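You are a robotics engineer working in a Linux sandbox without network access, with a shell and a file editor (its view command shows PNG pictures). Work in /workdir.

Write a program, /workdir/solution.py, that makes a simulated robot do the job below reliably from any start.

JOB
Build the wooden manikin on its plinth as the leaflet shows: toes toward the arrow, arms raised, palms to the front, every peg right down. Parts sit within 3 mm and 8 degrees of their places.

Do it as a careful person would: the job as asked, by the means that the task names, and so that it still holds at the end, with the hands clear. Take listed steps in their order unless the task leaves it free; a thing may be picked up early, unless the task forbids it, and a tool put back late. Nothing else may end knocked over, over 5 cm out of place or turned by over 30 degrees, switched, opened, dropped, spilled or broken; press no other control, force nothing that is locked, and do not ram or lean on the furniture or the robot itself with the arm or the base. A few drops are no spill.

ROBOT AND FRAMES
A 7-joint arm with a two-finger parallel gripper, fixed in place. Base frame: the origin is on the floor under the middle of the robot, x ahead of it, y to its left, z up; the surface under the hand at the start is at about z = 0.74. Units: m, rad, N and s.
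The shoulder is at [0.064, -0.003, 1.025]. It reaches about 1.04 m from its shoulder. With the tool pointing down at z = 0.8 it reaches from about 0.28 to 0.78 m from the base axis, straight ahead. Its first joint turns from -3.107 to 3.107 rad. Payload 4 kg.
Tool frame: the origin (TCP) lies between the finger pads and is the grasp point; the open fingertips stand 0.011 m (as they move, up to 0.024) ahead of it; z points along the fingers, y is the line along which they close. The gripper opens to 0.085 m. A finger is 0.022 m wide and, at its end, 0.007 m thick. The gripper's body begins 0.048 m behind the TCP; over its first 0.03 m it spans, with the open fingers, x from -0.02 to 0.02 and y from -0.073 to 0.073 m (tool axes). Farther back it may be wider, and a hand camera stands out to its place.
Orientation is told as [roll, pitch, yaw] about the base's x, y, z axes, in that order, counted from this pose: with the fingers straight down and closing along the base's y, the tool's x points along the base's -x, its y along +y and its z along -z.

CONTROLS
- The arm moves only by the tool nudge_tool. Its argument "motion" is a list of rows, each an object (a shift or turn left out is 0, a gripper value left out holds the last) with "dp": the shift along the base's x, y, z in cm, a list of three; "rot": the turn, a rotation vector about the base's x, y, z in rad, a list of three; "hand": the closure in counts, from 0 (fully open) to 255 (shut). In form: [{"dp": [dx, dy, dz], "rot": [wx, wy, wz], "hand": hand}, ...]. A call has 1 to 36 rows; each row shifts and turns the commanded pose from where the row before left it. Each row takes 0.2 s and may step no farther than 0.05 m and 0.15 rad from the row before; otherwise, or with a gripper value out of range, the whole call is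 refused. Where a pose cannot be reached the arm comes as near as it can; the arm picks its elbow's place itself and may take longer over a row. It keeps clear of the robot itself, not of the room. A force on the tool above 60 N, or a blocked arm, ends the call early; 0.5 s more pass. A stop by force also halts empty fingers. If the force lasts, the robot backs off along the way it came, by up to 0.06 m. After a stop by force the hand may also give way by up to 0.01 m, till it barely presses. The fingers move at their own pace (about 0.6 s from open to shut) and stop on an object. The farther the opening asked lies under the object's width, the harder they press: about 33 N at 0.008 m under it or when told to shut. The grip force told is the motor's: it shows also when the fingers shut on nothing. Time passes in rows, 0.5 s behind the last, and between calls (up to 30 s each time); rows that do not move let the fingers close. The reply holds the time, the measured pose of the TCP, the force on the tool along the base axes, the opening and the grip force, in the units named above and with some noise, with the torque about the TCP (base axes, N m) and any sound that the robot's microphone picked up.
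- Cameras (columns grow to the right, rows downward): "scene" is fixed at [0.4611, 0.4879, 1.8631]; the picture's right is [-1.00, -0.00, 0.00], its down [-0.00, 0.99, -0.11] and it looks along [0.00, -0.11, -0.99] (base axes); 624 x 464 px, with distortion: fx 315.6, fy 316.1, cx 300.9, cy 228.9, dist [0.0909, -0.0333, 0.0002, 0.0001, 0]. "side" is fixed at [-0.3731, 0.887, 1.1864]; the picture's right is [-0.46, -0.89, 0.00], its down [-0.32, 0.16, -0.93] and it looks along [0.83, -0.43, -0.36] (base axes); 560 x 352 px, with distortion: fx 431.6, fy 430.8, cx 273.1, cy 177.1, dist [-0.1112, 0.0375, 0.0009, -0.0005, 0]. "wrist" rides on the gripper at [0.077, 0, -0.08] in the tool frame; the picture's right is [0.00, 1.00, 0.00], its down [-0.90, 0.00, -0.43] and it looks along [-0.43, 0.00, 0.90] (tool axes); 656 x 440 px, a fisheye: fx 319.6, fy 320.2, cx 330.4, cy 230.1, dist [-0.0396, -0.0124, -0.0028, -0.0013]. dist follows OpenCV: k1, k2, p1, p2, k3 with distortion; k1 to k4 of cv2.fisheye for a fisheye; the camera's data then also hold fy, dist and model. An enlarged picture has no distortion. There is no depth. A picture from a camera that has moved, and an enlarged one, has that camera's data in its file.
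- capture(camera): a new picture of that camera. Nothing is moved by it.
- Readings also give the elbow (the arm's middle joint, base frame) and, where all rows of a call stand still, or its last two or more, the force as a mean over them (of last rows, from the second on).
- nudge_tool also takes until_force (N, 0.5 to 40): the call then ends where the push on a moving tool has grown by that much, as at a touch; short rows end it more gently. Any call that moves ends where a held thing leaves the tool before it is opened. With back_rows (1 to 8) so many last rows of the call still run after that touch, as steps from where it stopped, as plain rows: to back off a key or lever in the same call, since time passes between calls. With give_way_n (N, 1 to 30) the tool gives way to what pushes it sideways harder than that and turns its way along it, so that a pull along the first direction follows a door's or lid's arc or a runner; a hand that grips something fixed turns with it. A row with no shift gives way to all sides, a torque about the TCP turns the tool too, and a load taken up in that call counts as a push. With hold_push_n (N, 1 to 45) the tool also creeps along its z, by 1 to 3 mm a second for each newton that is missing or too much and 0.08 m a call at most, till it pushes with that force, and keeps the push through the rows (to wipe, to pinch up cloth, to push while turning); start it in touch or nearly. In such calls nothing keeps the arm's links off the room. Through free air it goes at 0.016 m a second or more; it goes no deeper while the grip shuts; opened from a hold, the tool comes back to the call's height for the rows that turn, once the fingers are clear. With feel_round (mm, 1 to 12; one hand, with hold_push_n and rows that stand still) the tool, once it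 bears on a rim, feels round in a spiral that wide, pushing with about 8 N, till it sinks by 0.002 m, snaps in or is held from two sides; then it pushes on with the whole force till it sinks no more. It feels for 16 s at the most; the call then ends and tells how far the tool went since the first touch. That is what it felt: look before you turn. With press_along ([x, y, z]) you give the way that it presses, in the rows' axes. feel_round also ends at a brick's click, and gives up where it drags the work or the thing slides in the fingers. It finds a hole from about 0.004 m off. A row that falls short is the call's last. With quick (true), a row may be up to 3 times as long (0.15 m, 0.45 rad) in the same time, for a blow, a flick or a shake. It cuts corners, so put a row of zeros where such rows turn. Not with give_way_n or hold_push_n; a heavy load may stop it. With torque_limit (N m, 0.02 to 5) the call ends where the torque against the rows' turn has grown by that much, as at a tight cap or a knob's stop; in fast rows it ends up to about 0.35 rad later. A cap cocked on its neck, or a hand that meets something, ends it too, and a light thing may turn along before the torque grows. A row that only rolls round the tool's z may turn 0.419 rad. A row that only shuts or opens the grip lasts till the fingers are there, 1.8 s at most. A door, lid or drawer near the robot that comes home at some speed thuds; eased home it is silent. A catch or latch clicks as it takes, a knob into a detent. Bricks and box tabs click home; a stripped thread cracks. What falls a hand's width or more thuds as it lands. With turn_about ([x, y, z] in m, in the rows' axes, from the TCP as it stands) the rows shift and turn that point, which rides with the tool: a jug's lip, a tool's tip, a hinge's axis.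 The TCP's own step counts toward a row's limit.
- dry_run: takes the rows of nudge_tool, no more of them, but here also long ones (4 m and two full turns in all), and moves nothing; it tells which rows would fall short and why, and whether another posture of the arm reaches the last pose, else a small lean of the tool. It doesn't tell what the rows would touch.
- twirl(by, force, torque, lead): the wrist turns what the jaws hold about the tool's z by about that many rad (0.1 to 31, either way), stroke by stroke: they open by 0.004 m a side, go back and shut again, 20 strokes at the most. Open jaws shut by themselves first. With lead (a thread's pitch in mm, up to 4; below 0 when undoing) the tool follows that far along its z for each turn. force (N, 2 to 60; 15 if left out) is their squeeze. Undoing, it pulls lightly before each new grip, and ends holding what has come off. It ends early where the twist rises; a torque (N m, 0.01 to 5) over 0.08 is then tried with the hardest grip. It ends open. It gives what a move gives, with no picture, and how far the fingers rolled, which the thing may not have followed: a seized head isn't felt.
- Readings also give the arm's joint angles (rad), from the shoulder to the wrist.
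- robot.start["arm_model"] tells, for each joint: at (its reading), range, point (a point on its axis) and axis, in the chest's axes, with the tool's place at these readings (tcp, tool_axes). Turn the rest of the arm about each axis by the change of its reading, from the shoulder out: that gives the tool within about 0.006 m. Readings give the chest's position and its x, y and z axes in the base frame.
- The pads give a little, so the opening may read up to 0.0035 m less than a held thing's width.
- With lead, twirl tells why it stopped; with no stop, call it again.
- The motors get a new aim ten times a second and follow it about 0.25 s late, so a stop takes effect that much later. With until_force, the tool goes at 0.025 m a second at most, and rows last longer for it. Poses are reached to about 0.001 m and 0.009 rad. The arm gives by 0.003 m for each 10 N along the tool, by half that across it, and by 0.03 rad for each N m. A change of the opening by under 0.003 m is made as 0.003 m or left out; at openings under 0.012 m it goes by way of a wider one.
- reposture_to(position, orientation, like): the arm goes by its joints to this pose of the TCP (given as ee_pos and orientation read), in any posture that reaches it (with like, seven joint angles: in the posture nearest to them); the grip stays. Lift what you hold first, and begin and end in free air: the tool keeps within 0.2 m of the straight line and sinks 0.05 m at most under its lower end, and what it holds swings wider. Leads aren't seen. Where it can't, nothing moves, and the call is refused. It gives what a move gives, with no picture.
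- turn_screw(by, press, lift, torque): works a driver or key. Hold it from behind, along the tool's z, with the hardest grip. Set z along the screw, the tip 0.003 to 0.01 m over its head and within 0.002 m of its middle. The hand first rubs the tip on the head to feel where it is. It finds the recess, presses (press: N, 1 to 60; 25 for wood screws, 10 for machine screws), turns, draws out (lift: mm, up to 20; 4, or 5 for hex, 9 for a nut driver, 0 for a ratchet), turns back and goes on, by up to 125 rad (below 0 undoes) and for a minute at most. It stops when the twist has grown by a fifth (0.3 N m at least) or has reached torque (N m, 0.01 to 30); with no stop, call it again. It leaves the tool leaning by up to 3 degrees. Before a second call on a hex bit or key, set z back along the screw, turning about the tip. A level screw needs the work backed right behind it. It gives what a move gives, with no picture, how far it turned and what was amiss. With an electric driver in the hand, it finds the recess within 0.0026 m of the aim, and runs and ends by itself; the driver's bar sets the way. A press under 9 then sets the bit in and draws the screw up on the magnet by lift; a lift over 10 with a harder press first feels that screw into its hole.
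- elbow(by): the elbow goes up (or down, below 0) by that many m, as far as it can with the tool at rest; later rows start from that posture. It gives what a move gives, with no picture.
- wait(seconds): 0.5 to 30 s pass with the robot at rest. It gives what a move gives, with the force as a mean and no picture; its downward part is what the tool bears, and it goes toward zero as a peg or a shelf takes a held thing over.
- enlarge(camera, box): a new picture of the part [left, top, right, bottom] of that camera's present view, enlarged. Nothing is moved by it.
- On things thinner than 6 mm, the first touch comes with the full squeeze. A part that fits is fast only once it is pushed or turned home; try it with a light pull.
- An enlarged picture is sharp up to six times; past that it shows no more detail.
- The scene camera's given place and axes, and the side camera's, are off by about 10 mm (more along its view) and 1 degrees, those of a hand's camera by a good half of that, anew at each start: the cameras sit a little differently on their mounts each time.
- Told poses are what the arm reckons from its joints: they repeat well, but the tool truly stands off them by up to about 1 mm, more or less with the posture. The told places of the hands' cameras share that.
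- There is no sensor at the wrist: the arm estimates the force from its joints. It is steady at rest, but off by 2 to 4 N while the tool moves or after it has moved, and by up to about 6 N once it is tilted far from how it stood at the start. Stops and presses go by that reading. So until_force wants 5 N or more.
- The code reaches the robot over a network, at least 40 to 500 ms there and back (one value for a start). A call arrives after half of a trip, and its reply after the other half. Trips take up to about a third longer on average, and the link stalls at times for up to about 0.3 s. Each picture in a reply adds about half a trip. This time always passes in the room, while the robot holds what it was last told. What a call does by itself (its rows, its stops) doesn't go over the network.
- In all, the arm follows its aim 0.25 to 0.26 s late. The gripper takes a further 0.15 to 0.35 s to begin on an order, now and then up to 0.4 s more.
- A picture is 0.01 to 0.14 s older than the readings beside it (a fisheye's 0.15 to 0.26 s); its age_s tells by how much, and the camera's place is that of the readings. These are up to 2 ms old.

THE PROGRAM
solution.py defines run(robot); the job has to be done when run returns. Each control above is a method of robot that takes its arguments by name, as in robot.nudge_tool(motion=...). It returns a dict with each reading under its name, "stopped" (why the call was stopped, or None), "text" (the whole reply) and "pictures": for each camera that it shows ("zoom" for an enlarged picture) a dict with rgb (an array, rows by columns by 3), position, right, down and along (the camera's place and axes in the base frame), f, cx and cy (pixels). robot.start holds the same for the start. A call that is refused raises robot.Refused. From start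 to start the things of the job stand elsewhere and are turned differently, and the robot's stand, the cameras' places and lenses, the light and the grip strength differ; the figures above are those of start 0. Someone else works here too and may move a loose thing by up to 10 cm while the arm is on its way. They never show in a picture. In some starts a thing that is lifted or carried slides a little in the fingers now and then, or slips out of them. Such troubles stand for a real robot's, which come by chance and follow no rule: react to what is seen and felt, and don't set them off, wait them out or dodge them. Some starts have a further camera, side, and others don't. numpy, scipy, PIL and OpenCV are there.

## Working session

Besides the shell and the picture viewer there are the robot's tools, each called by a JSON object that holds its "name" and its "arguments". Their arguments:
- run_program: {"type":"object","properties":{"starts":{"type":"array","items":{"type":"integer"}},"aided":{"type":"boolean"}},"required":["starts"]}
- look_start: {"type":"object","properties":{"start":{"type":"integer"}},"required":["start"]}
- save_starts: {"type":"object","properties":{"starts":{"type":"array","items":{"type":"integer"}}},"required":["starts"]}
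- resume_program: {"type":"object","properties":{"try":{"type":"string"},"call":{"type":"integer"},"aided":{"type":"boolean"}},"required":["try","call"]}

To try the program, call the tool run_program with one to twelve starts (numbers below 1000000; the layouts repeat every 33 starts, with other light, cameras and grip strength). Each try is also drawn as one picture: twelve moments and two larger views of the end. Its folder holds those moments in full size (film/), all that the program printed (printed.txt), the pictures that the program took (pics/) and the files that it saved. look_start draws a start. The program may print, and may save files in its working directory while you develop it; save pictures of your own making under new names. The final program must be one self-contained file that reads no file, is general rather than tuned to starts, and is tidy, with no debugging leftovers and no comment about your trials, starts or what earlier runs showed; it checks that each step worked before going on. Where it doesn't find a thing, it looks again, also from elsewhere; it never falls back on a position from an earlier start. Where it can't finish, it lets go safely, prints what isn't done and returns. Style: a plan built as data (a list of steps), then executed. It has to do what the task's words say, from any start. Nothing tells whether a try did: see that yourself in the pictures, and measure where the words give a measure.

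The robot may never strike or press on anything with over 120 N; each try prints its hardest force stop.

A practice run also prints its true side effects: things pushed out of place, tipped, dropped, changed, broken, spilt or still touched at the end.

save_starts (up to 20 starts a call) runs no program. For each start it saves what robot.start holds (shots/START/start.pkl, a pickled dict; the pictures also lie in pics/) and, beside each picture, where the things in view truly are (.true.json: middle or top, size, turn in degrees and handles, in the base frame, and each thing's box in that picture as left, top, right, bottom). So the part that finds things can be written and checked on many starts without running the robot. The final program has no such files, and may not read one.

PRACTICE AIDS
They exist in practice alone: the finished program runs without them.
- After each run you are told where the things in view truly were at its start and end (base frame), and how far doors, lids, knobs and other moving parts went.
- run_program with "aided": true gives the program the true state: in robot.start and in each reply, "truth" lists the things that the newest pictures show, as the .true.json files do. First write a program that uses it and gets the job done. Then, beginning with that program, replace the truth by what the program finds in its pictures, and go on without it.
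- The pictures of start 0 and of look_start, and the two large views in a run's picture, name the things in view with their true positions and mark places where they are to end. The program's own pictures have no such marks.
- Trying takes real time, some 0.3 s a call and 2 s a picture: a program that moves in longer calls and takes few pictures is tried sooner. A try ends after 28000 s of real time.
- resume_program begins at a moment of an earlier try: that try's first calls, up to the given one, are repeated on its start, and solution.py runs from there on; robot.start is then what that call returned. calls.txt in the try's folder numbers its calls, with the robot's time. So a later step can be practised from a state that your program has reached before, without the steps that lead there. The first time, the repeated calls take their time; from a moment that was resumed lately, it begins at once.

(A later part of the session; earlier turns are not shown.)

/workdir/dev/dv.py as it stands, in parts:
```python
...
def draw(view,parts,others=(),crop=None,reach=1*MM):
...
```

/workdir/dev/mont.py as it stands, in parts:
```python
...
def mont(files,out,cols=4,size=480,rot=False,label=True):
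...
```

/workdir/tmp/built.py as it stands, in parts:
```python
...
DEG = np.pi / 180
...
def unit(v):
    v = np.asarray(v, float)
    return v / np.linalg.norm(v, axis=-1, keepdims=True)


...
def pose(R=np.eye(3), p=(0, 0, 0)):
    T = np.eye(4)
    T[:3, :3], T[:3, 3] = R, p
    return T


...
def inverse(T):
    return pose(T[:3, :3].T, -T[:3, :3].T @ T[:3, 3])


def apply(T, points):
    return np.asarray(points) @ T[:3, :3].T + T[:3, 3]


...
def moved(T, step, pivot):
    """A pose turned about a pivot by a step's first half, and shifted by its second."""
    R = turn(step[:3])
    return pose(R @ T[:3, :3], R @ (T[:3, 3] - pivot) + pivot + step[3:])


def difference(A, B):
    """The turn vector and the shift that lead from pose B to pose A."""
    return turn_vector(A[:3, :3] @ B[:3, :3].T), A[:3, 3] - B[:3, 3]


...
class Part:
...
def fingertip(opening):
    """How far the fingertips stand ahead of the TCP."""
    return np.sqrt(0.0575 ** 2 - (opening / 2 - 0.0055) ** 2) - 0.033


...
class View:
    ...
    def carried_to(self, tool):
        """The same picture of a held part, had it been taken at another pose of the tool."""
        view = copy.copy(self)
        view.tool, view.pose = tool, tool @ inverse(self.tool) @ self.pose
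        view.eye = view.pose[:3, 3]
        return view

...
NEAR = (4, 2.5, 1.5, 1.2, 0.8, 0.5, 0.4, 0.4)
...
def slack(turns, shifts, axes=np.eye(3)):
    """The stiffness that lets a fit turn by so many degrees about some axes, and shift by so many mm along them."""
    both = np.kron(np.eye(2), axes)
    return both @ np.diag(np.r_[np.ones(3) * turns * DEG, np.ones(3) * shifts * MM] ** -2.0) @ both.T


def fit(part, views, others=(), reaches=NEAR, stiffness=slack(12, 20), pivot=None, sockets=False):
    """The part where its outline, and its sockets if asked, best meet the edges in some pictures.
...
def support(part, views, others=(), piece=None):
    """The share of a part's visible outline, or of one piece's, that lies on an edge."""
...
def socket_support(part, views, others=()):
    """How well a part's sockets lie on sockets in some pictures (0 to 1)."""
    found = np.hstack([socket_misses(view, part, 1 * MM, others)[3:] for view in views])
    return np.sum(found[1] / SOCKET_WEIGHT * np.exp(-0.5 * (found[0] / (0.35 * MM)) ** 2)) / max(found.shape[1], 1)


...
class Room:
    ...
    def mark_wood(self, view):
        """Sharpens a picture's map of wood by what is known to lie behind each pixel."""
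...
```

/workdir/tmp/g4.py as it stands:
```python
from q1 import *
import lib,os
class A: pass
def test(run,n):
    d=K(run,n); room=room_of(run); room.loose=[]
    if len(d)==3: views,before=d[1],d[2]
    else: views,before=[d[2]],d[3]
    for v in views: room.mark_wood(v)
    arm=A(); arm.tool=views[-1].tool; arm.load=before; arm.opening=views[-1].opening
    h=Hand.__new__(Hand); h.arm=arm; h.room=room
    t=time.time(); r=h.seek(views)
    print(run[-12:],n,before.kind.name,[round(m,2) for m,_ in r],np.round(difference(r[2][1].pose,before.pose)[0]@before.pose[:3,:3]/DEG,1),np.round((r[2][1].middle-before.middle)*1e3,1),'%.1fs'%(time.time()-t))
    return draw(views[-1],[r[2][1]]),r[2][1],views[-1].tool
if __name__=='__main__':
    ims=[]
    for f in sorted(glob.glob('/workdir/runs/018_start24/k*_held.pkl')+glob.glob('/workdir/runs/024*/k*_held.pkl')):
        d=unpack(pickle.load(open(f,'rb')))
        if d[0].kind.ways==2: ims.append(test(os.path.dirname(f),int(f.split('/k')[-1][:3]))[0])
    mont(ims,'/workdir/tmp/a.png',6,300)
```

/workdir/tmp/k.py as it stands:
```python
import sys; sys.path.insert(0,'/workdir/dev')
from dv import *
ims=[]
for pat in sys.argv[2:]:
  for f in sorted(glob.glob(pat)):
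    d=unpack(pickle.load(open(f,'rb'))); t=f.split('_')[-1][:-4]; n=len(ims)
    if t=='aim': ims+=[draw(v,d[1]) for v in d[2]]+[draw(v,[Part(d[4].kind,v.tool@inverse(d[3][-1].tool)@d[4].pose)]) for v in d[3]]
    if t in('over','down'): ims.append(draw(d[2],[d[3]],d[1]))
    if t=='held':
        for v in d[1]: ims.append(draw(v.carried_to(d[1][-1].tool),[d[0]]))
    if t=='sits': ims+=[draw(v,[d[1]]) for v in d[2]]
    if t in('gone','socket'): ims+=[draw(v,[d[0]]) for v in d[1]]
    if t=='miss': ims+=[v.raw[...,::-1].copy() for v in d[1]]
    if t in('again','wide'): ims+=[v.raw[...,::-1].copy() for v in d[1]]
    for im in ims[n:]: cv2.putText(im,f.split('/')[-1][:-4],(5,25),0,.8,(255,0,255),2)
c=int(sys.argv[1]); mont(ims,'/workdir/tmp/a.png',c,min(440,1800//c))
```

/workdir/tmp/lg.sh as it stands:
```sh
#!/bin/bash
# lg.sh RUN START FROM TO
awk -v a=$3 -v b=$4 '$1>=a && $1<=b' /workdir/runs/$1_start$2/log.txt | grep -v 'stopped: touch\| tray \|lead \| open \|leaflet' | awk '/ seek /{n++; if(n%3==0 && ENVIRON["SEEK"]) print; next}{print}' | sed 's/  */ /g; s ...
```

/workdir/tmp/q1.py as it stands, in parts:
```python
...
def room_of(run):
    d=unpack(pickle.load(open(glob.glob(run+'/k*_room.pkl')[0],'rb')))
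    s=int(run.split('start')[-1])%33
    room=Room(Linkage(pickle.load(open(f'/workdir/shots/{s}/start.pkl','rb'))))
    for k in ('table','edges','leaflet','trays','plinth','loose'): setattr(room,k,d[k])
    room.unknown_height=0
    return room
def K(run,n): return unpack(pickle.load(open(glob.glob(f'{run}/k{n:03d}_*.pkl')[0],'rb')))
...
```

View /workdir/tmp/a.png

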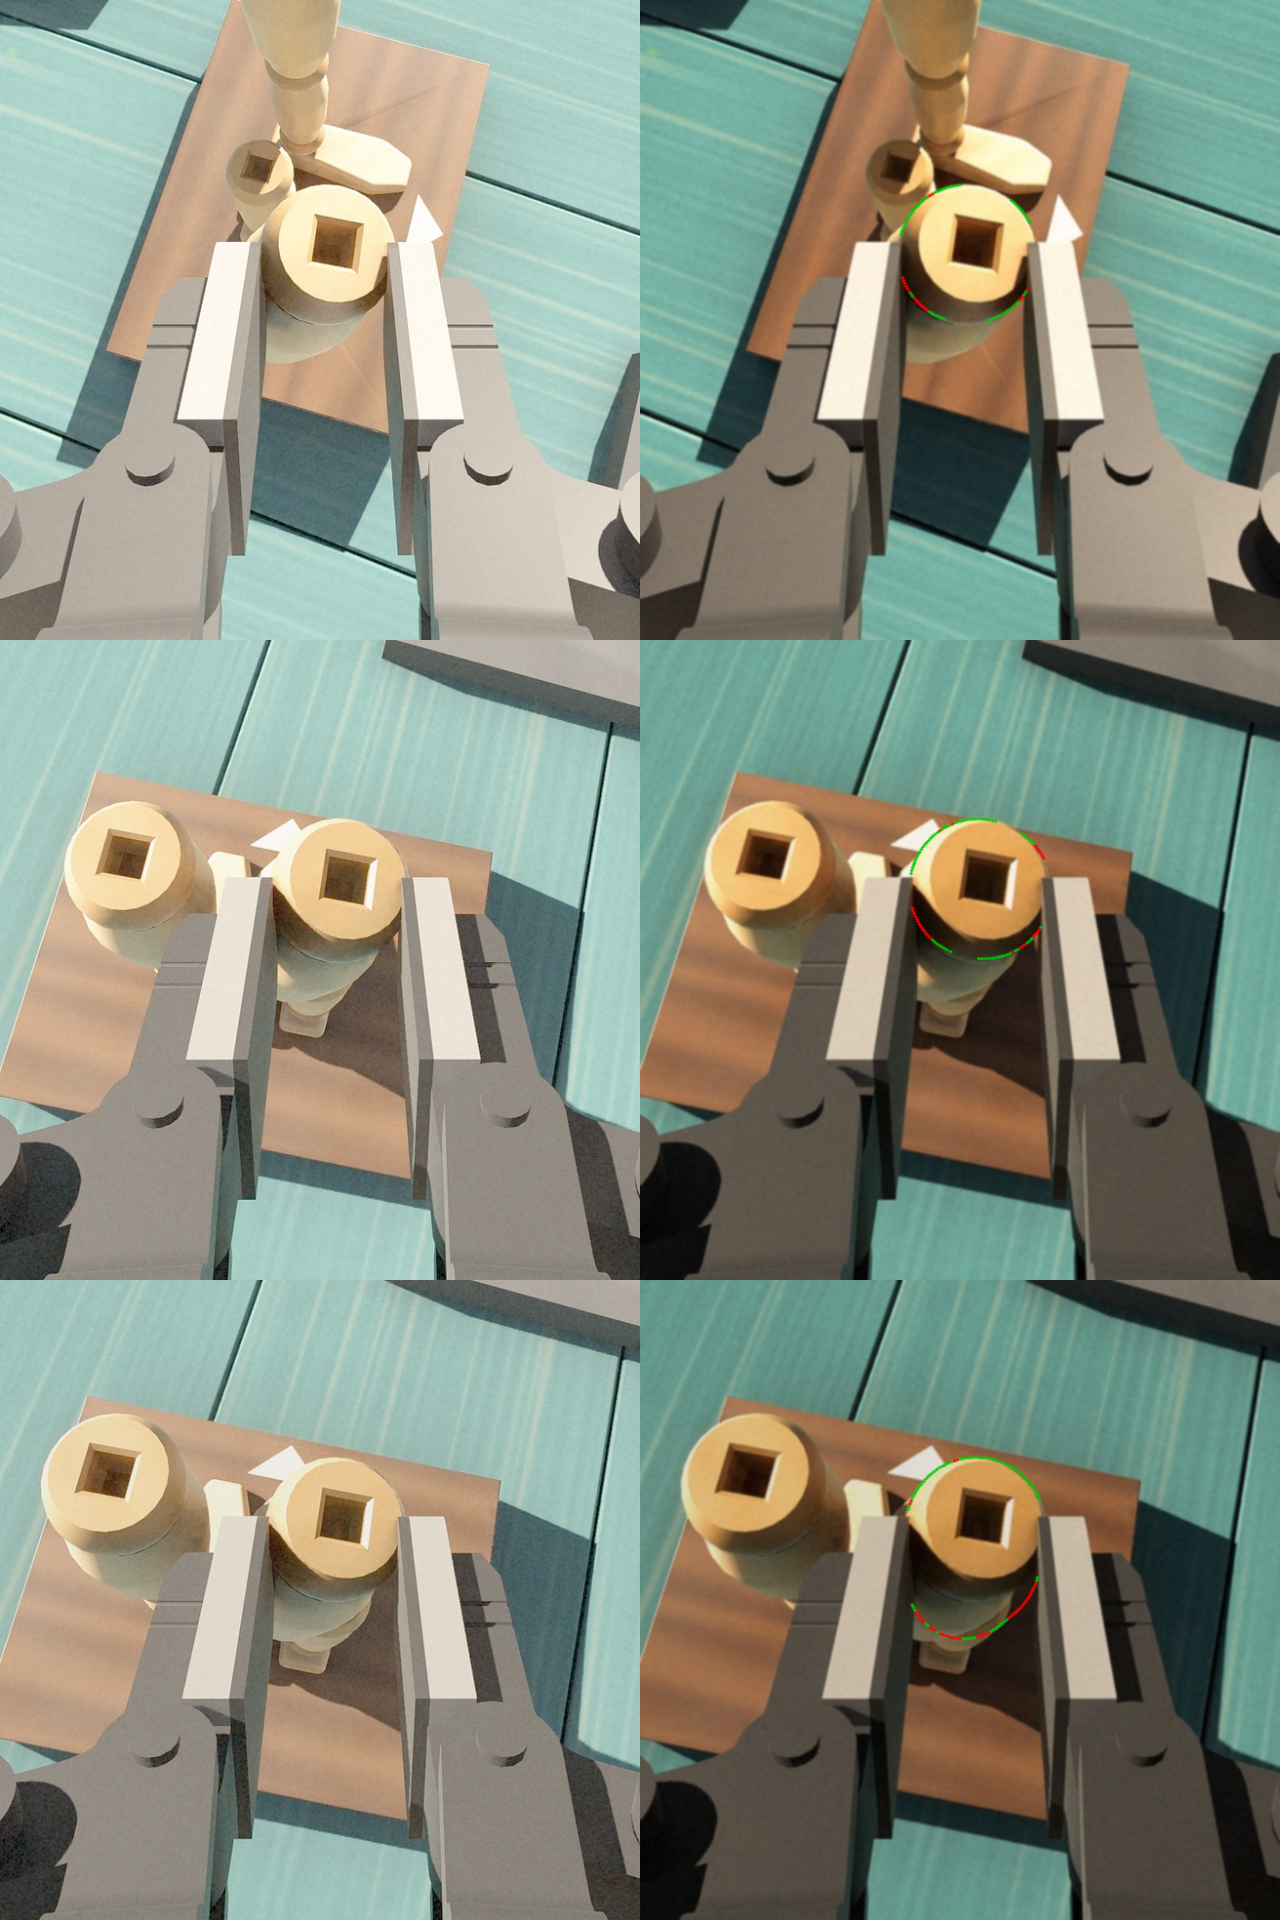

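```bash
cd /workdir/tmp; cat ../dev/src/10_models.py | sed -n 1,214p; cat ../dev/lib.py
```

```text
# ---------------------------------------------------------------- the parts
# A part's origin is the root of its peg, z runs up the figure and the figure faces -y.

TABLE = 0.74
TRAY_HEIGHT = 17.5 * MM
PLINTH_HEIGHT = 20 * MM
PEG = 10.5 * MM
LEAFLET = np.array([(x, y, z) for y in (-0.22, 0.22) for x, z in ((-0.008, 0), (0.15, 0.25), (0.24, 0.25), (0.24, 0))])
MOUTH, BORE, CHAMFER = 3.75 * MM, 2.95 * MM, 0.8 * MM


def turned(rings, squash=1.0):
    """A turned piece from (height, radius) pairs; squash flattens it from front to back."""
    a = np.arange(32) * np.pi / 16
    return np.vstack([np.c_[r * np.cos(a), r * squash * np.sin(a), np.full(32, z)] for z, r in rings])


def ball(x, z, radius, top):
    a = np.linspace(-1.5, np.arcsin((top - z) / radius), 13)
    return turned(zip(z + radius * np.sin(a), radius * np.cos(a))) + X * x


def peg(x=0):
    return np.vstack([box_corners((x - 3, -3, -10.1), (x + 3, 3, 0)),
                      box_corners((x - 2.6, -2.6, -10.5), (x + 2.6, 2.6, -10.1))])


def shoe(sections, bevel=1.8):
    """A bevelled block from (y, half width at the sole, half width at the top, height) sections."""
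    points = []
    for i, (y, sole, top, height) in enumerate(sections):
        inward = -1 if i == 0 else 1 if i == len(sections) - 1 else 0
        for width, z, up in ((sole, 0, 1), (top, height, -1)):
            for a, b, c in bevel * np.array([(0, 1, 1), (1, 1, 0), (1, 0, 1), (.3, 1, .3), (.42, .42, .42)]):
                points += [(side * (width - a), y + inward * b, z + up * c) for side in (-1, 1)]
    return np.array(points)


def steady_ups(pieces):
    """The directions that can point up when a body of convex pieces rests on a flat top."""
    hulls = [ConvexHull(piece) for piece in pieces]
    weight = np.average([skin(piece, 3 * MM).mean(0) for piece in pieces], 0, [hull.volume for hull in hulls])
    hull = ConvexHull(np.vstack(pieces))
    spokes, normals = hull.points[hull.simplices] - weight, hull.equations[:, :3]
    sides = np.einsum('ijk,ik->ij', np.cross(spokes, np.roll(spokes, 1, 1)), normals)
    return -normals[(sides > -1e-9).all(1) | (sides < 1e-9).all(1)]


@dataclass(eq=False)
class Kind:
    name: str
    pieces: list      # convex pieces
    sockets: list     # the middle of each socket's mouth
    ways: int         # in how many turns about z it looks the same
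    rests: list       # directions that point up when it lies or stands on a flat top
    grips: list       # (point, closing line, cost)
    spindle: tuple = ((0, 0, 0), Z)     # the point and line about which it may roll in the fingers

    def __post_init__(self):
        self.pieces = [np.asarray(piece, float) * MM for piece in self.pieces]
        self.sockets = [np.array(socket, float) * MM for socket in self.sockets]
        self.grips = [(np.array(point) * MM, unit(line), cost) for point, line, cost in self.grips]
        self.corners = np.vstack(self.pieces)
        self.middle = (self.corners.min(0) + self.corners.max(0)) / 2
        self.skin = np.vstack([skin(piece, 2.5 * MM) for piece in self.pieces])
        self.sparse_skin = thinned(self.skin, 7 * MM)
        self.faces = [faces(piece) for piece in self.pieces]
        self.radius = np.linalg.norm(self.corners - self.middle, axis=1).max()
        self.turns = [flat_pose(0, 0, 0, 2 * np.pi * k / self.ways) for k in range(self.ways)]
        self.steady = steady_ups(self.pieces)
        self.lies = [self.steady[np.argmax(self.steady @ up)] for up in self.rests]
        self.rests = thinned(np.array([T[:3, :3] @ up for up in self.lies for T in self.turns]), 0.3)

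    def rolled(self, angle):
        return moved(np.eye(4), np.r_[unit(self.spindle[1]) * angle, 0, 0, 0], np.array(self.spindle[0]) * MM)

    def resting(self, up, yaw, x=0.0, y=0.0):
        """Its pose on the table with a direction of its own pointing up, and its middle over a place."""
        R = turn(Z * yaw) @ tipped_up(up)
        return pose(R, (*((x, y) - (R @ self.middle)[:2]), TABLE - (self.corners @ R[2]).min()))


def all_round(point, cost, axis=Z):
    """Grips across a round piece, closing from any side."""
    return [(point, turn(unit(axis) * a) @ Y, cost) for a in np.arange(12) * np.pi / 12]


END_TO_END = ((0, 0, 10), Z, 1.0)

TRAYS = [Kind(name, [box_corners((-x / 2, -y / 2, -TRAY_HEIGHT / MM), (x / 2, y / 2, 0))], [], 2, [Z], [])
         for name, x, y in (('long tray', 250, 150), ('short tray', 230, 150), ('small tray', 110, 50))]
PLINTH = Kind('plinth', [box_corners((-70, -52.5, -20), (70, 52.5, 0))],
              [(-17, 7.5, 0), (17, 7.5, 0)], 1, [Z], [])
ARROW = np.array([(-12, -38, 0), (12, -38, 0), (0, -50, 0)]) * MM
FOOT = Kind('foot',
            [shoe([(11, 7, 6.7, 14.3), (-8.1, 8.2, 7.8, 14.4), (-28.1, 10.2, 9.7, 8.7), (-40.2, 6.5, 6.2, 5.8)]),
             ball(0, 21.2, 8, 26), peg()],
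            [(0, 0, 26)], 1, [(0, .28, .96), X, -X, (0, -.83, .56), -Y],
            [((0, -2, 8), X, 0), ((0, -27, 4.5), X, 0.6), ((0, 0, 3.5), Y, 0.8), END_TO_END,
             ((0, -18, 6), (0, -.14, 1), 0.8), ((0, -27, 4.5), (0, -.13, 1), 0.8), *all_round((0, 0, 21.2), 0.6)])
SHIN = Kind('shin', [turned([(0, 6.25), (16, 8.45), (37.8, 9.05), (53, 7.2)]), ball(0, 58.7, 9.05, 64), peg()],
            [(0, 0, 64)], 4, [Z, X], [*all_round((0, 0, 37.8), 0), *all_round((0, 0, 58.7), 0.8), END_TO_END])
THIGH = Kind('thigh', [turned([(0, 7.85), (16.4, 11.05), (39.1, 12.2), (54.5, 9.8)]), ball(0, 59.7, 10.5, 66), peg()],
             [(0, 0, 66)], 4, [Z, X], [*all_round((0, 0, 39.1), 0), *all_round((0, 0, 59.7), 0.8), END_TO_END])
HIPS = Kind('hips',
            [turned([(0, 26.1), (6.4, 29.4), (19.7, 27.5), (23.8, 26.1), (36.5, 19.1)], .62),
             ball(0, 39, 15, 48), peg(-17), peg(17)],
            [(0, 0, 48)], 2, [Z, Y], [((0, 0, 8), Y, 0), ((0, 0, 8), X, 0.5), *all_round((0, 0, 39), 0.9)])
CHEST = Kind('chest',
             [turned([(0, 16), (8, 21), (27.4, 27.3), (36.5, 28.3), (41.4, 27), (46.6, 20.1)], .64),
              ball(0, 53.3, 8, 58), ball(-35, 43.6, 9, 49), ball(35, 43.6, 9, 49), peg()],
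             [(0, 0, 58), (-35, 0, 49), (35, 0, 49)], 2, [Z, (0, 1, .21)],
             [((0, 0, 35), Y, 0), ((0, 0, 31), X, 0.6), END_TO_END, *all_round((0, 0, 53.3), 1.1)])
HEAD = Kind('head',
            [turned([(5.6, 5.9), (14.3, 12.2), (17.4, 13.8), (29.7, 16.5), (34.1, 16.7), (42.2, 13.9),
                     (45.4, 12.05), (48.1, 8.75), (50.6, 2.5)]), turned([(0, 6.2), (6.6, 6.2)]), peg()],
            [], 4, [Z, (1, 0, .25)], [*all_round((0, 0, 32.5), 0), END_TO_END])
UPPER_ARM = Kind('upper arm',
                 [turned([(0, 7.25), (13, 8.2), (29.2, 7.15), (41.2, 5.85)]) @ turn(Y * 75.5 * DEG).T + (5.55, 0, 9.55),
                  turned([(0, 6.8), (5.9, 9.1), (9.5, 9), (14.4, 7.75), (17.9, 3.35), (18.3, .5)]),
                  ball(52, 23.7, 8, 28.5), peg()],
                 [(52, 0, 28.5)], 1,
                 [(-.45, 0, .89), *((x, side * y, z) for x, y, z in ((-.13, .93, .34), Y, (.2, .6, -.8)) for side in (1, -1))],
                 [((0, 0, 7.5), Y, 0), ((0, 0, 8), (52, 0, 15.7), 1.0), ((0, 0, 8), Z, 1.2),
                  *all_round((19, 0, 13), 0.3, (4, 0, 1)), *all_round((52, 0, 23.7), 1.5)],
                 ((19, 0, 13), (4, 0, 1)))
FOREARM = Kind('forearm', [turned([(0, 6.45), (10.6, 7.7), (24.6, 7.55), (34.5, 6.1)]), ball(0, 41.5, 7.5, 46), peg()],
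               [(0, 0, 46)], 4, [Z, X], [*all_round((0, 0, 24.6), 0), *all_round((0, 0, 41.5), 0.8), END_TO_END])
HAND = Kind('hand', [turned([(0, 7.5), (12.1, 10.8), (24.6, 10.05), (28.2, 9.1), (36, 4.05)], .55), peg()],
            [], 2, [Z, Y],
            [((0, 0, 19), Y, 0), ((0, 0, 17), X, 1.2), END_TO_END, *(((0, 0, 17), (1, y, 0), 1.4) for y in (-.15, .15))])
KINDS = (FOOT, SHIN, THIGH, HIPS, CHEST, HEAD, UPPER_ARM, FOREARM, HAND)


@dataclass(eq=False)
class Part:
    kind: Kind
    pose: np.ndarray

    @property
    def middle(self):
        return apply(self.pose, self.kind.middle)

    @property
    def pieces(self):
        return [apply(self.pose, piece) for piece in self.kind.pieces]

    @property
    def skin(self):
        return apply(self.pose, self.kind.skin)


# ---------------------------------------------------------------- the gripper, in the tool's frame

FULL_OPENING = 0.085
PAD_LENGTH, PAD_WIDTH = 37.5 * MM, 22 * MM


def fingertip(opening):
    """How far the fingertips stand ahead of the TCP."""
    return np.sqrt(0.0575 ** 2 - (opening / 2 - 0.0055) ** 2) - 0.033


@lru_cache(maxsize=None)
def gripper_shape(opening_mm):
    w, tip = opening_mm / 2, fingertip(opening_mm * MM) / MM
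    swing = np.arcsin((42.5 - 5.5) / 57.5) - np.arcsin((w - 5.5) / 57.5) - 0.13
    hinge = np.array([30.6 + 31.8 * np.cos(swing), -83 + 31.8 * np.sin(swing)])
    outlines = [(11, [(w, tip), (w + 7.5, tip), (w + 14.5, tip - 25), (w + 14.5, tip - 38), (w, tip - 38)]),
                (13.5, [(w + 2, tip - 37), (w + 16, tip - 33), (w + 32, tip - 47), (w + 2, tip - 50)]),
                (20, [(w + 2, tip - 40), (w + 32, tip - 47), hinge + (7, 0), (37, -95), (7, -80)])]
    pieces = [np.array([(x, side * y, z) for x in (-half, half) for y, z in outline])
              for half, outline in outlines for side in (-1, 1)]
    pieces += [box_corners((-31, -25, -95), (31, 25, -60)),
               turned([(-85, 39), (-140, 39), (-155, 46), (-310, 46)])[::4] * (1.05, 1.05, 1),
               box_corners((-58, -18, -114), (0, 18, -74)),
               box_corners((0, -45, -165), (73, 45, -135)),
               np.vstack([box_corners((64, -14, -108), (100, 14, -83)), box_corners((30, -8, -125), (40, 8, -100))])]
    pieces = [piece * MM for piece in pieces]
    return pieces, [faces(piece) for piece in pieces]


def gripper(opening):
    """The convex pieces of the fingers, the body and the camera, and their faces."""
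    return gripper_shape(round(opening / MM * 2) / 2)


class Shape:
    """The gripper and what it holds, as convex pieces that each keep a margin around them."""

    MARGINS = np.array([0, 0, 1, 1, 3, 3, 3, 8, 8, 8, 8]) * MM

    def __init__(self, opening, held=None):
        pieces, planes = gripper(opening)
        margins = list(self.MARGINS)
        if held:
            box = apply(held.pose, box_corners(held.kind.corners.min(0), held.kind.corners.max(0)))
            pieces, planes, margins = pieces + [box], planes + [faces(box)], margins + [0]
        self.planes = np.vstack([p - (0, 0, 0, margin) for p, margin in zip(planes, margins)])
        self.starts = np.cumsum([0] + [len(p) for p in planes[:-1]])
        self.corners = np.vstack(pieces)
        self.margins = np.repeat(margins, [len(piece) for piece in pieces])
        self.low, self.high = self.corners.min(0) - 0.04, self.corners.max(0) + 0.04

    def lowest(self, tools):
        """The height of its lowest point at some tool poses."""
        return (tools[..., 2, :3] @ self.corners.T - self.margins).min(-1) + tools[..., 2, 3]

    def gap(self, points):
        """Its distance from some points in the tool's frame, up to 0.04 m."""
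        points = points[((points > self.low) & (points < self.high)).all(1)]
        sides = self.planes[:, :3] @ points.T + self.planes[:, 3:]
        return np.maximum.reduceat(sides, self.starts).min(initial=0.04)
import glob,sys
_src=''.join(open(f).read() for f in sorted(glob.glob('/workdir/dev/src/*.py'))+['/workdir/dev/devhead.py'])
open('/workdir/tmp/built.py','w').write(_src)
exec(compile(_src,'/workdir/tmp/built.py','exec'))
np.set_printoptions(precision=3,suppress=True,linewidth=200)
from mont import mont
import pickle,json,time
LOG=_LOG
```

```bash
cd /workdir/tmp; cat > h2.py <<'E'
from g4 import *
run='/workdir/runs/026_start195'
ims=[]
room=room_of(run); room.loose=[]
for n in (36,37):
    d=K(run,n)
    if len(d)==3: views,before=d[1],d[2]
    else: views,before=[d[2]],d[3]
    for v in views: room.mark_wood(v)
    views=[v.carried_to(views[-1].tool) for v in views]
    tool=views[-1].tool; pads=apply(tool,Z*(fingertip(views[-1].opening)-0.01))
    lean=unit(np.cross(tool[:3,1],before.pose[:3,2]))
    res=[]
    for a in (-12,-6,0,6,12):
      for sw in (-6,0,6):
        start=Part(before.kind,moved(before.pose,np.r_[(tool[:3,1]*sw+lean*a)*DEG,0,0,0],apply(before.pose,before.kind.sockets[0])))
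        p=fit(start,views,(),NEAR,slack(8,(4,.6,4),tool[:3,:3]),apply(inverse(before.pose),pads),sockets=True)
        res.append((support(p,views)+.15*socket_support(p,views),p))
        print(n,a,sw,'%.2f'%res[-1][0],np.round(difference(p.pose,before.pose)[0]@np.c_[lean,tool[:3,1]]/DEG,1),np.round((p.pose-before.pose)[:3,3]*1e3,1))
    ims.append(draw(views[-1],[max(res,key=lambda r:r[0])[1]]))
mont(ims,'/workdir/tmp/a.png',2,640)
E
python3 h2.py
```

```text
36 -12 -6 0.76 [-10.9  -4. ] [-6.9  9.5 -1. ]
36 -12 0 0.78 [-11.2  -4.1] [-7.1  9.8 -1.1]
36 -12 6 0.40 [-20.5   2.1] [-3.5 21.3  0.6]
36 -6 -6 0.78 [-12.3  -4. ] [-7.4 10.7 -0.9]
36 -6 0 0.77 [-12.5  -4. ] [-7.4 10.8 -1.1]
36 -6 6 0.72 [-9.6 -1.3] [-3.2  9.1 -4.1]
36 0 -6 0.63 [-2.5 -6. ] [-6.9  0.1 -0.3]
36 0 0 0.62 [-5.6 -1.6] [-2.9  4.6 -2.2]
36 0 6 0.55 [-6.7 -0.3] [-1.4  6.4 -4.1]
36 6 -6 0.55 [ 3.8 -6.4] [-5.  -6.5 -0. ]
36 6 0 0.59 [ 1.9 -3.2] [-1.9 -3.2 -3.2]
36 6 6 0.44 [2.8 1.7] [ 3.8 -2.4 -3.1]
36 12 -6 0.53 [10.9 -6.1] [ -1.7 -13.2   0.5]
36 12 0 0.56 [ 8.6 -1.9] [ 1.8 -9.3 -1.3]
36 12 6 0.29 [6.5 4.8] [ 7.9 -6.1  0.7]
37 -12 -6 0.75 [-10.3  -5.8] [9.2 8.8 2.5]
37 -12 0 0.71 [-12.   -2.1] [12.   4.7  0.8]
37 -12 6 0.52 [-15.7   4.4] [17.6 -1.4  1.2]
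37 -6 -6 0.70 [-9.9 -6.5] [8.6 9.5 2.3]
37 -6 0 0.84 [-8.1 -2.3] [7.6 4.2 0.7]
37 -6 6 0.54 [-9.5  3.2] [10.6 -2.  -1.8]
37 0 -6 0.50 [-2.2 -4.5] [0.5 5.6 1.9]
37 0 0 0.53 [-2.7 -0.3] [ 2.2  0.6 -0.1]
37 0 6 0.49 [-2.3  4.7] [ 3.1 -5.3 -1.2]
37 6 -6 0.39 [ 2.7 -3.2] [-4.5  2.7  1.5]
37 6 0 0.35 [3.5 0.7] [-4.4 -2.   0.4]
37 6 6 0.42 [4.2 7.4] [-3.3 -9.6  0.8]
37 12 -6 0.41 [11.2 -5.1] [-14.3   2.4   2. ]
37 12 0 0.37 [11.5  1. ] [-13.1  -4.5   1.4]
37 12 6 0.35 [10.   6.6] [-10.  -10.3   1.2]
```

View /workdir/tmp/a.png

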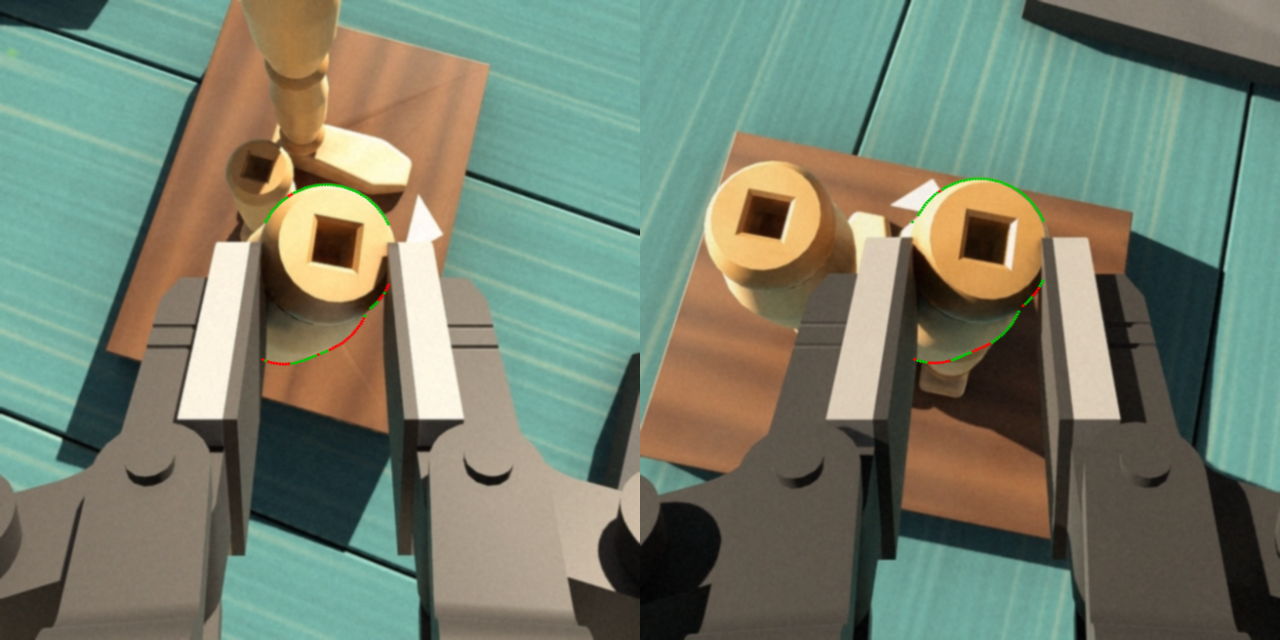

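```bash
cd /workdir; grep -n "TROUBLE" runs/026_start180/log.txt runs/026_start197/log.txt | cut -c1-140; grep " == " runs/026_start180/log.txt | tail -8 | cut -c1-120
```

```text
runs/026_start180/log.txt:144: 910 TROUBLE the thigh is not where it was
runs/026_start180/log.txt:413:2100 TROUBLE the left hand is not in its place
runs/026_start180/log.txt:422:2176 TROUBLE the left forearm is not in its place
runs/026_start197/log.txt:145: 702 TROUBLE the shin slipped out of the fingers
runs/026_start197/log.txt:179: 872 TROUBLE the thigh slipped out of the fingers
runs/026_start197/log.txt:252:1216 TROUBLE the hips slipped out of the fingers
runs/026_start197/log.txt:268:1319 TROUBLE the hips slipped out of the fingers
runs/026_start197/log.txt:388:1820 TROUBLE the upper arm slipped out of the fingers
runs/026_start197/log.txt:412:1969 TROUBLE the arm was stopped on its way
runs/026_start197/log.txt:413:1970 TROUBLE the upper arm slipped out of the fingers
1756 == right forearm cost 0.06 final w 15.0 tilts 15 15 tcp [ 3.23  0.   36.64]
1840 == left forearm cost 0.06 final w 15.0 tilts 15 15 tcp [ 0.84  3.12 36.64]
1922 == left hand cost 1.34 final w 11.4 tilts 30 30 tcp [ 8.75  0.   34.16]
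2499 == left forearm cost 6.61 rest 90 w 56.4 tilts 17 6 tcp [15.83 -6.5  17.7 ]
2572 == left forearm cost 1.89 final w 15.0 tilts 31 60 tcp [20.26  5.43 29.2 ]
2678 == right hand cost 2.19 final w 21.0 tilts 15 15 tcp [ 0.   -3.18 28.86]
2768 == left hand cost 9.57 rest 92 w 46.4 tilts 6 18 tcp [-2.89 20.14 12.7 ]
2842 == left hand cost 3.64 final w 20.4 tilts 17 75 tcp [-3.16 21.06 15.98]
```

```bash
cd /workdir; SEEK=1 tmp/lg.sh 026 180 1915 2500 | head -70; echo; SEEK=1 tmp/lg.sh 026 197 1880 2060; ls runs/026_start180 | sed -n 75,110p | tr '\n' ' '
```

```text
1922 socket upper arm [0.12 -0.35 0.11] [0.18 0.27 -0.05] 0.83
1922 SITS left forearm [0.11 0.19 -0.02] [0.99 0.92 0.01] 0.81
1922 == left hand cost 1.34 final w 11.4 tilts 30 30 tcp [8.75 0. 34.16]
1939 at pick [-0.44 0.43 -0.06] [0.19 0.27 -0.6 ] 0.98
1948 closed 11.5 for 11.4 [-2.7 -2. -0.6] 24.5
1966 seek [0.63 -0.29 -0.27] [-0.93 -0.02 -0.28] 0.68
1966 socket forearm [0.22 0.05 -0.2 ] [-0.12 0.09 -0.11] 0.80
1975 lined up 0 [-0.18 -0.27 -0.01] [-0.26 0.24 -0.04]
1975 seek [0.32 0.02 -0.26] [-0.12 -1.41 -0.31] 0.67
1975 slid? 0.4 mm, 0.66 -> 0.67
1978 lined up 0 [-0.17 -0.27 -0. ] [-0.26 0.24 -0.04]
1984 down to -1.7 [-0.9 -0.3 0.9]
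1985 seek [-3.43 -0.68 3.38] [2.05 -9.1 -0.71] 0.69
1985 slid? 5.1 mm, 0.53 -> 0.69
1985 miss [6.08 -6.53 -2.34]
2000 seek [0.37 1.02 0.37] [2.49 9.95 10.24] 0.65
2000 socket forearm [5.07 -0.16 0.01] [-0.5 0.14 0.08] 0.40
2011 lined up 0 [-0.27 0.22 0.04] [0.07 0.02 -0.34]
2011 seek [-0.01 -0.13 0.15] [-0.39 -0.31 -0.52] 0.61
2011 slid? 0.2 mm, 0.58 -> 0.61
2015 lined up 0 [-0.28 0.21 0.05] [0.07 0.02 -0.35]
2020 down to -3.0 [0.1 0.1 0.2]
2022 seek [-1.53 -0.79 -0.35] [-2.74 -2.94 -8.89] 0.69
2022 slid? 3.4 mm, 0.44 -> 0.69
2022 miss [2.16 -2.05 -1.13]
2042 socket forearm [-4.97 -4.92 -0.01] [-0.05 0.02 -0.01] 0.31
2042 SITS left hand [-0.11 -0.02 0.3 ] [-0.52 0.1 0.57] 0.33
2060 socket forearm [2.74 -4.86 -0.07] [-0.16 -0.14 0.07] 0.31
2060 SITS left hand [0.1 -0.05 9.87] [-1.25 0.26 -0.53] 0.22
2078 socket forearm [4.9 -0.08 0.03] [0.27 0.05 -0.01] 0.31
2078 SITS left hand [0.15 -0.03 8.63] [0.78 0.45 1.04] 0.23
2100 plinth [0.05 -0.26 -0.24] 0.85
2100 TROUBLE the left hand is not in its place
2115 plinth [-0.16 0.09 -0.06] 0.84
2132 socket upper arm [-0.08 0.31 -0.22] [-0.03 -0.13 -0.3 ] 0.94
2132 SITS left forearm [0.07 0.02 0.15] [0.05 0.14 0.01] 0.22
2147 socket upper arm [-0.03 0.02 0.01] [0.04 0.09 0.03] 0.85
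2147 SITS left forearm [-0.16 -0.01 0.01] [0.6 0.06 0.21] 0.24
2160 socket upper arm [0.04 -0.05 -0.02] [-0.03 -0.08 -0.04] 0.87
2160 SITS left forearm [-0.19 0.04 -0.7 ] [0.26 -0.28 0.27] 0.23
2176 plinth [0.08 -0.19 -0.15] 0.84
2176 TROUBLE the left forearm is not in its place
2191 plinth [-0.11 0.08 -0.21] 0.80
2210 socket upper arm [0.07 0.22 -0.18] [0. 0.09 -0.14] 0.92
2210 SITS right forearm [-0.12 0.18 0.12] [-0.65 -0.89 -0.35] 0.80
2223 socket chest [0.14 -0.24 -0.14] [0.17 -0.24 -0.59] 0.82
2223 SITS left upper arm [0. -0.13 0.09] [0.78 1.44 -0.36] 0.78
2240 socket chest [-0.2 0.14 0.15] [0.01 0.17 0. ] 0.86
2240 SITS head [0.02 -0.02 -0.08] [0.07 0.24 1.12] 0.90
2268 spot [529.34 332.92] forearm [548.32 306.87 748.62] 0.91
2284 spot [548.32 306.87] forearm [548.31 306.88 748.69] 0.90
2344 spot [527.23 342.59]
2374 heap (26, 0.7)
2405 spot [413.31 354.47]
2462 heap (118, 0.1)
2499 spot [721.34 -51.07] hand [723.77 -57.23 746.39] 0.86
2499 == left forearm cost 6.61 rest 90 w 56.4 tilts 17 6 tcp [15.83 -6.5 17.7 ]

1899 heap (184, 0.1)
1924 spot [467.35 -424.59] upper arm [478.64 -431.14 764.44] 0.89
1924 == left upper arm cost 6.36 rest 27 w 71.5 tilts 10 61 tcp [21.55 7.17 28.48]
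1939 at pick [-0.07 0.23 0.07] [-0.36 -0.39 -0.46] 0.96
1946 closed 70.9 for 71.5 [1.1 0.7 -0.4] 23.6
1949 seek [-0.66 -0.25 -0.59] [-0.04 -1.3 0.17] 1.00
1964 seek [-1.08 -0.44 -2.77] [-4.48 1.09 0.35] 1.07
1969 stopped: stopped in row 7: the held thing left the tool; the commanded pose is now the measured one [-0.2 1.3 -1.6]
1969 TROUBLE the arm was stopped on its way
1970 TROUBLE the upper arm slipped out of the fingers
1982 plinth [-0.1 -0.15 -0.02] 0.84
1992 socket chest [0.23 -0.03 -0.47] [-0.26 0.12 -0.55] 0.82
1992 SITS right upper arm [-0.18 -0.04 0.31] [-1.49 0.44 0.32] 0.91
2001 socket chest [-0.01 0.17 0.37] [0.31 0.03 0.43] 0.81
2001 SITS head [0.08 0.09 -0.07] [0.18 -0.02 0.78] 0.81
2019 spot [427.88 -454.19] upper arm [390.35 -470.87 747.9 ] 0.91
2038 spot [390.35 -470.87] upper arm [390.28 -470.8 747.86] 0.90
2038 == left upper arm cost 0.89 final w 16.2 tilts 12 15 tcp [14.49 0. 29.85]
2051 at pick [-0.05 -0.1 0.1 ] [-0.34 -0.17 -0.01] 0.96
2060 closed 16.4 for 16.2 [0.8 2.6 -2.2] 23.9
k072_aim.pkl k073_over.pkl k074_over.pkl k075_down.pkl k076_aim.pkl k077_held.pkl k078_over.pkl k079_over.pkl k080_down.pkl k081_sits.pkl k082_sits.pkl k083_sits.pkl k084_sits.pkl k085_sits.pkl k086_sits.pkl k087_sits.pkl k088_sits.pkl k089_sits.pkl k090_miss.pkl k091_again.pkl k092_miss.pkl k093_again.pkl k094_aim.pkl k095_over.pkl k096_over.pkl k097_down.pkl k098_sits.pkl k099_aim.pkl k100_over.pkl k101_over.pkl k102_down.pkl k103_sits.pkl k104_aim.pkl k105_held.pkl k106_over.pkl k107_over.pkl 
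```

```bash
cd /workdir; python3 tmp/k.py 4 'runs/026_start180/k071*' 'runs/026_start180/k07[2-6]*' 'runs/026_start180/k08[01]*'; grep -n "t=\|" runs/026_start180/calls.txt | awk -F'[ :]+' '{print}' | grep -n " 19[6-9][0-9]\.\| 20[0-2][0-9]\." | cut -c1-170 | head -50
```

```text
883:883:883 1960.7 s wait
884:884:884 1961.2 s enlarge
885:885:885 1962.2 s enlarge
886:886:886 1964.6 s nudge_tool
887:887:887 1966.2 s wait
888:888:888 1966.8 s enlarge
889:889:889 1967.8 s enlarge
890:890:890 1971.9 s nudge_tool
891:891:891 1973.6 s nudge_tool
892:892:892 1975.2 s wait
893:893:893 1975.7 s enlarge
894:894:894 1978.5 s wait
895:895:895 1979.0 s enlarge
896:896:896 1983.5 s nudge_tool
897:897:897 1985.1 s wait
898:898:898 1985.7 s enlarge
899:899:899 1990.6 s nudge_tool
900:900:900 1993.1 s nudge_tool
901:901:901 1994.7 s wait
902:902:902 1995.2 s enlarge
903:903:903 1996.0 s enlarge
904:904:904 1998.5 s nudge_tool
905:905:905 2000.0 s wait
906:906:906 2000.5 s enlarge
907:907:907 2001.4 s enlarge
908:908:908 2007.3 s nudge_tool
909:909:909 2009.1 s nudge_tool
910:910:910 2010.6 s wait
911:911:911 2011.1 s enlarge
912:912:912 2015.0 s wait
913:913:913 2015.5 s enlarge
914:914:914 2020.1 s nudge_tool
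915:915:915 2021.6 s wait
916:916:916 2022.2 s enlarge
917:917:917 2025.5 s nudge_tool
918:918:918 2028.7 s nudge_tool
```

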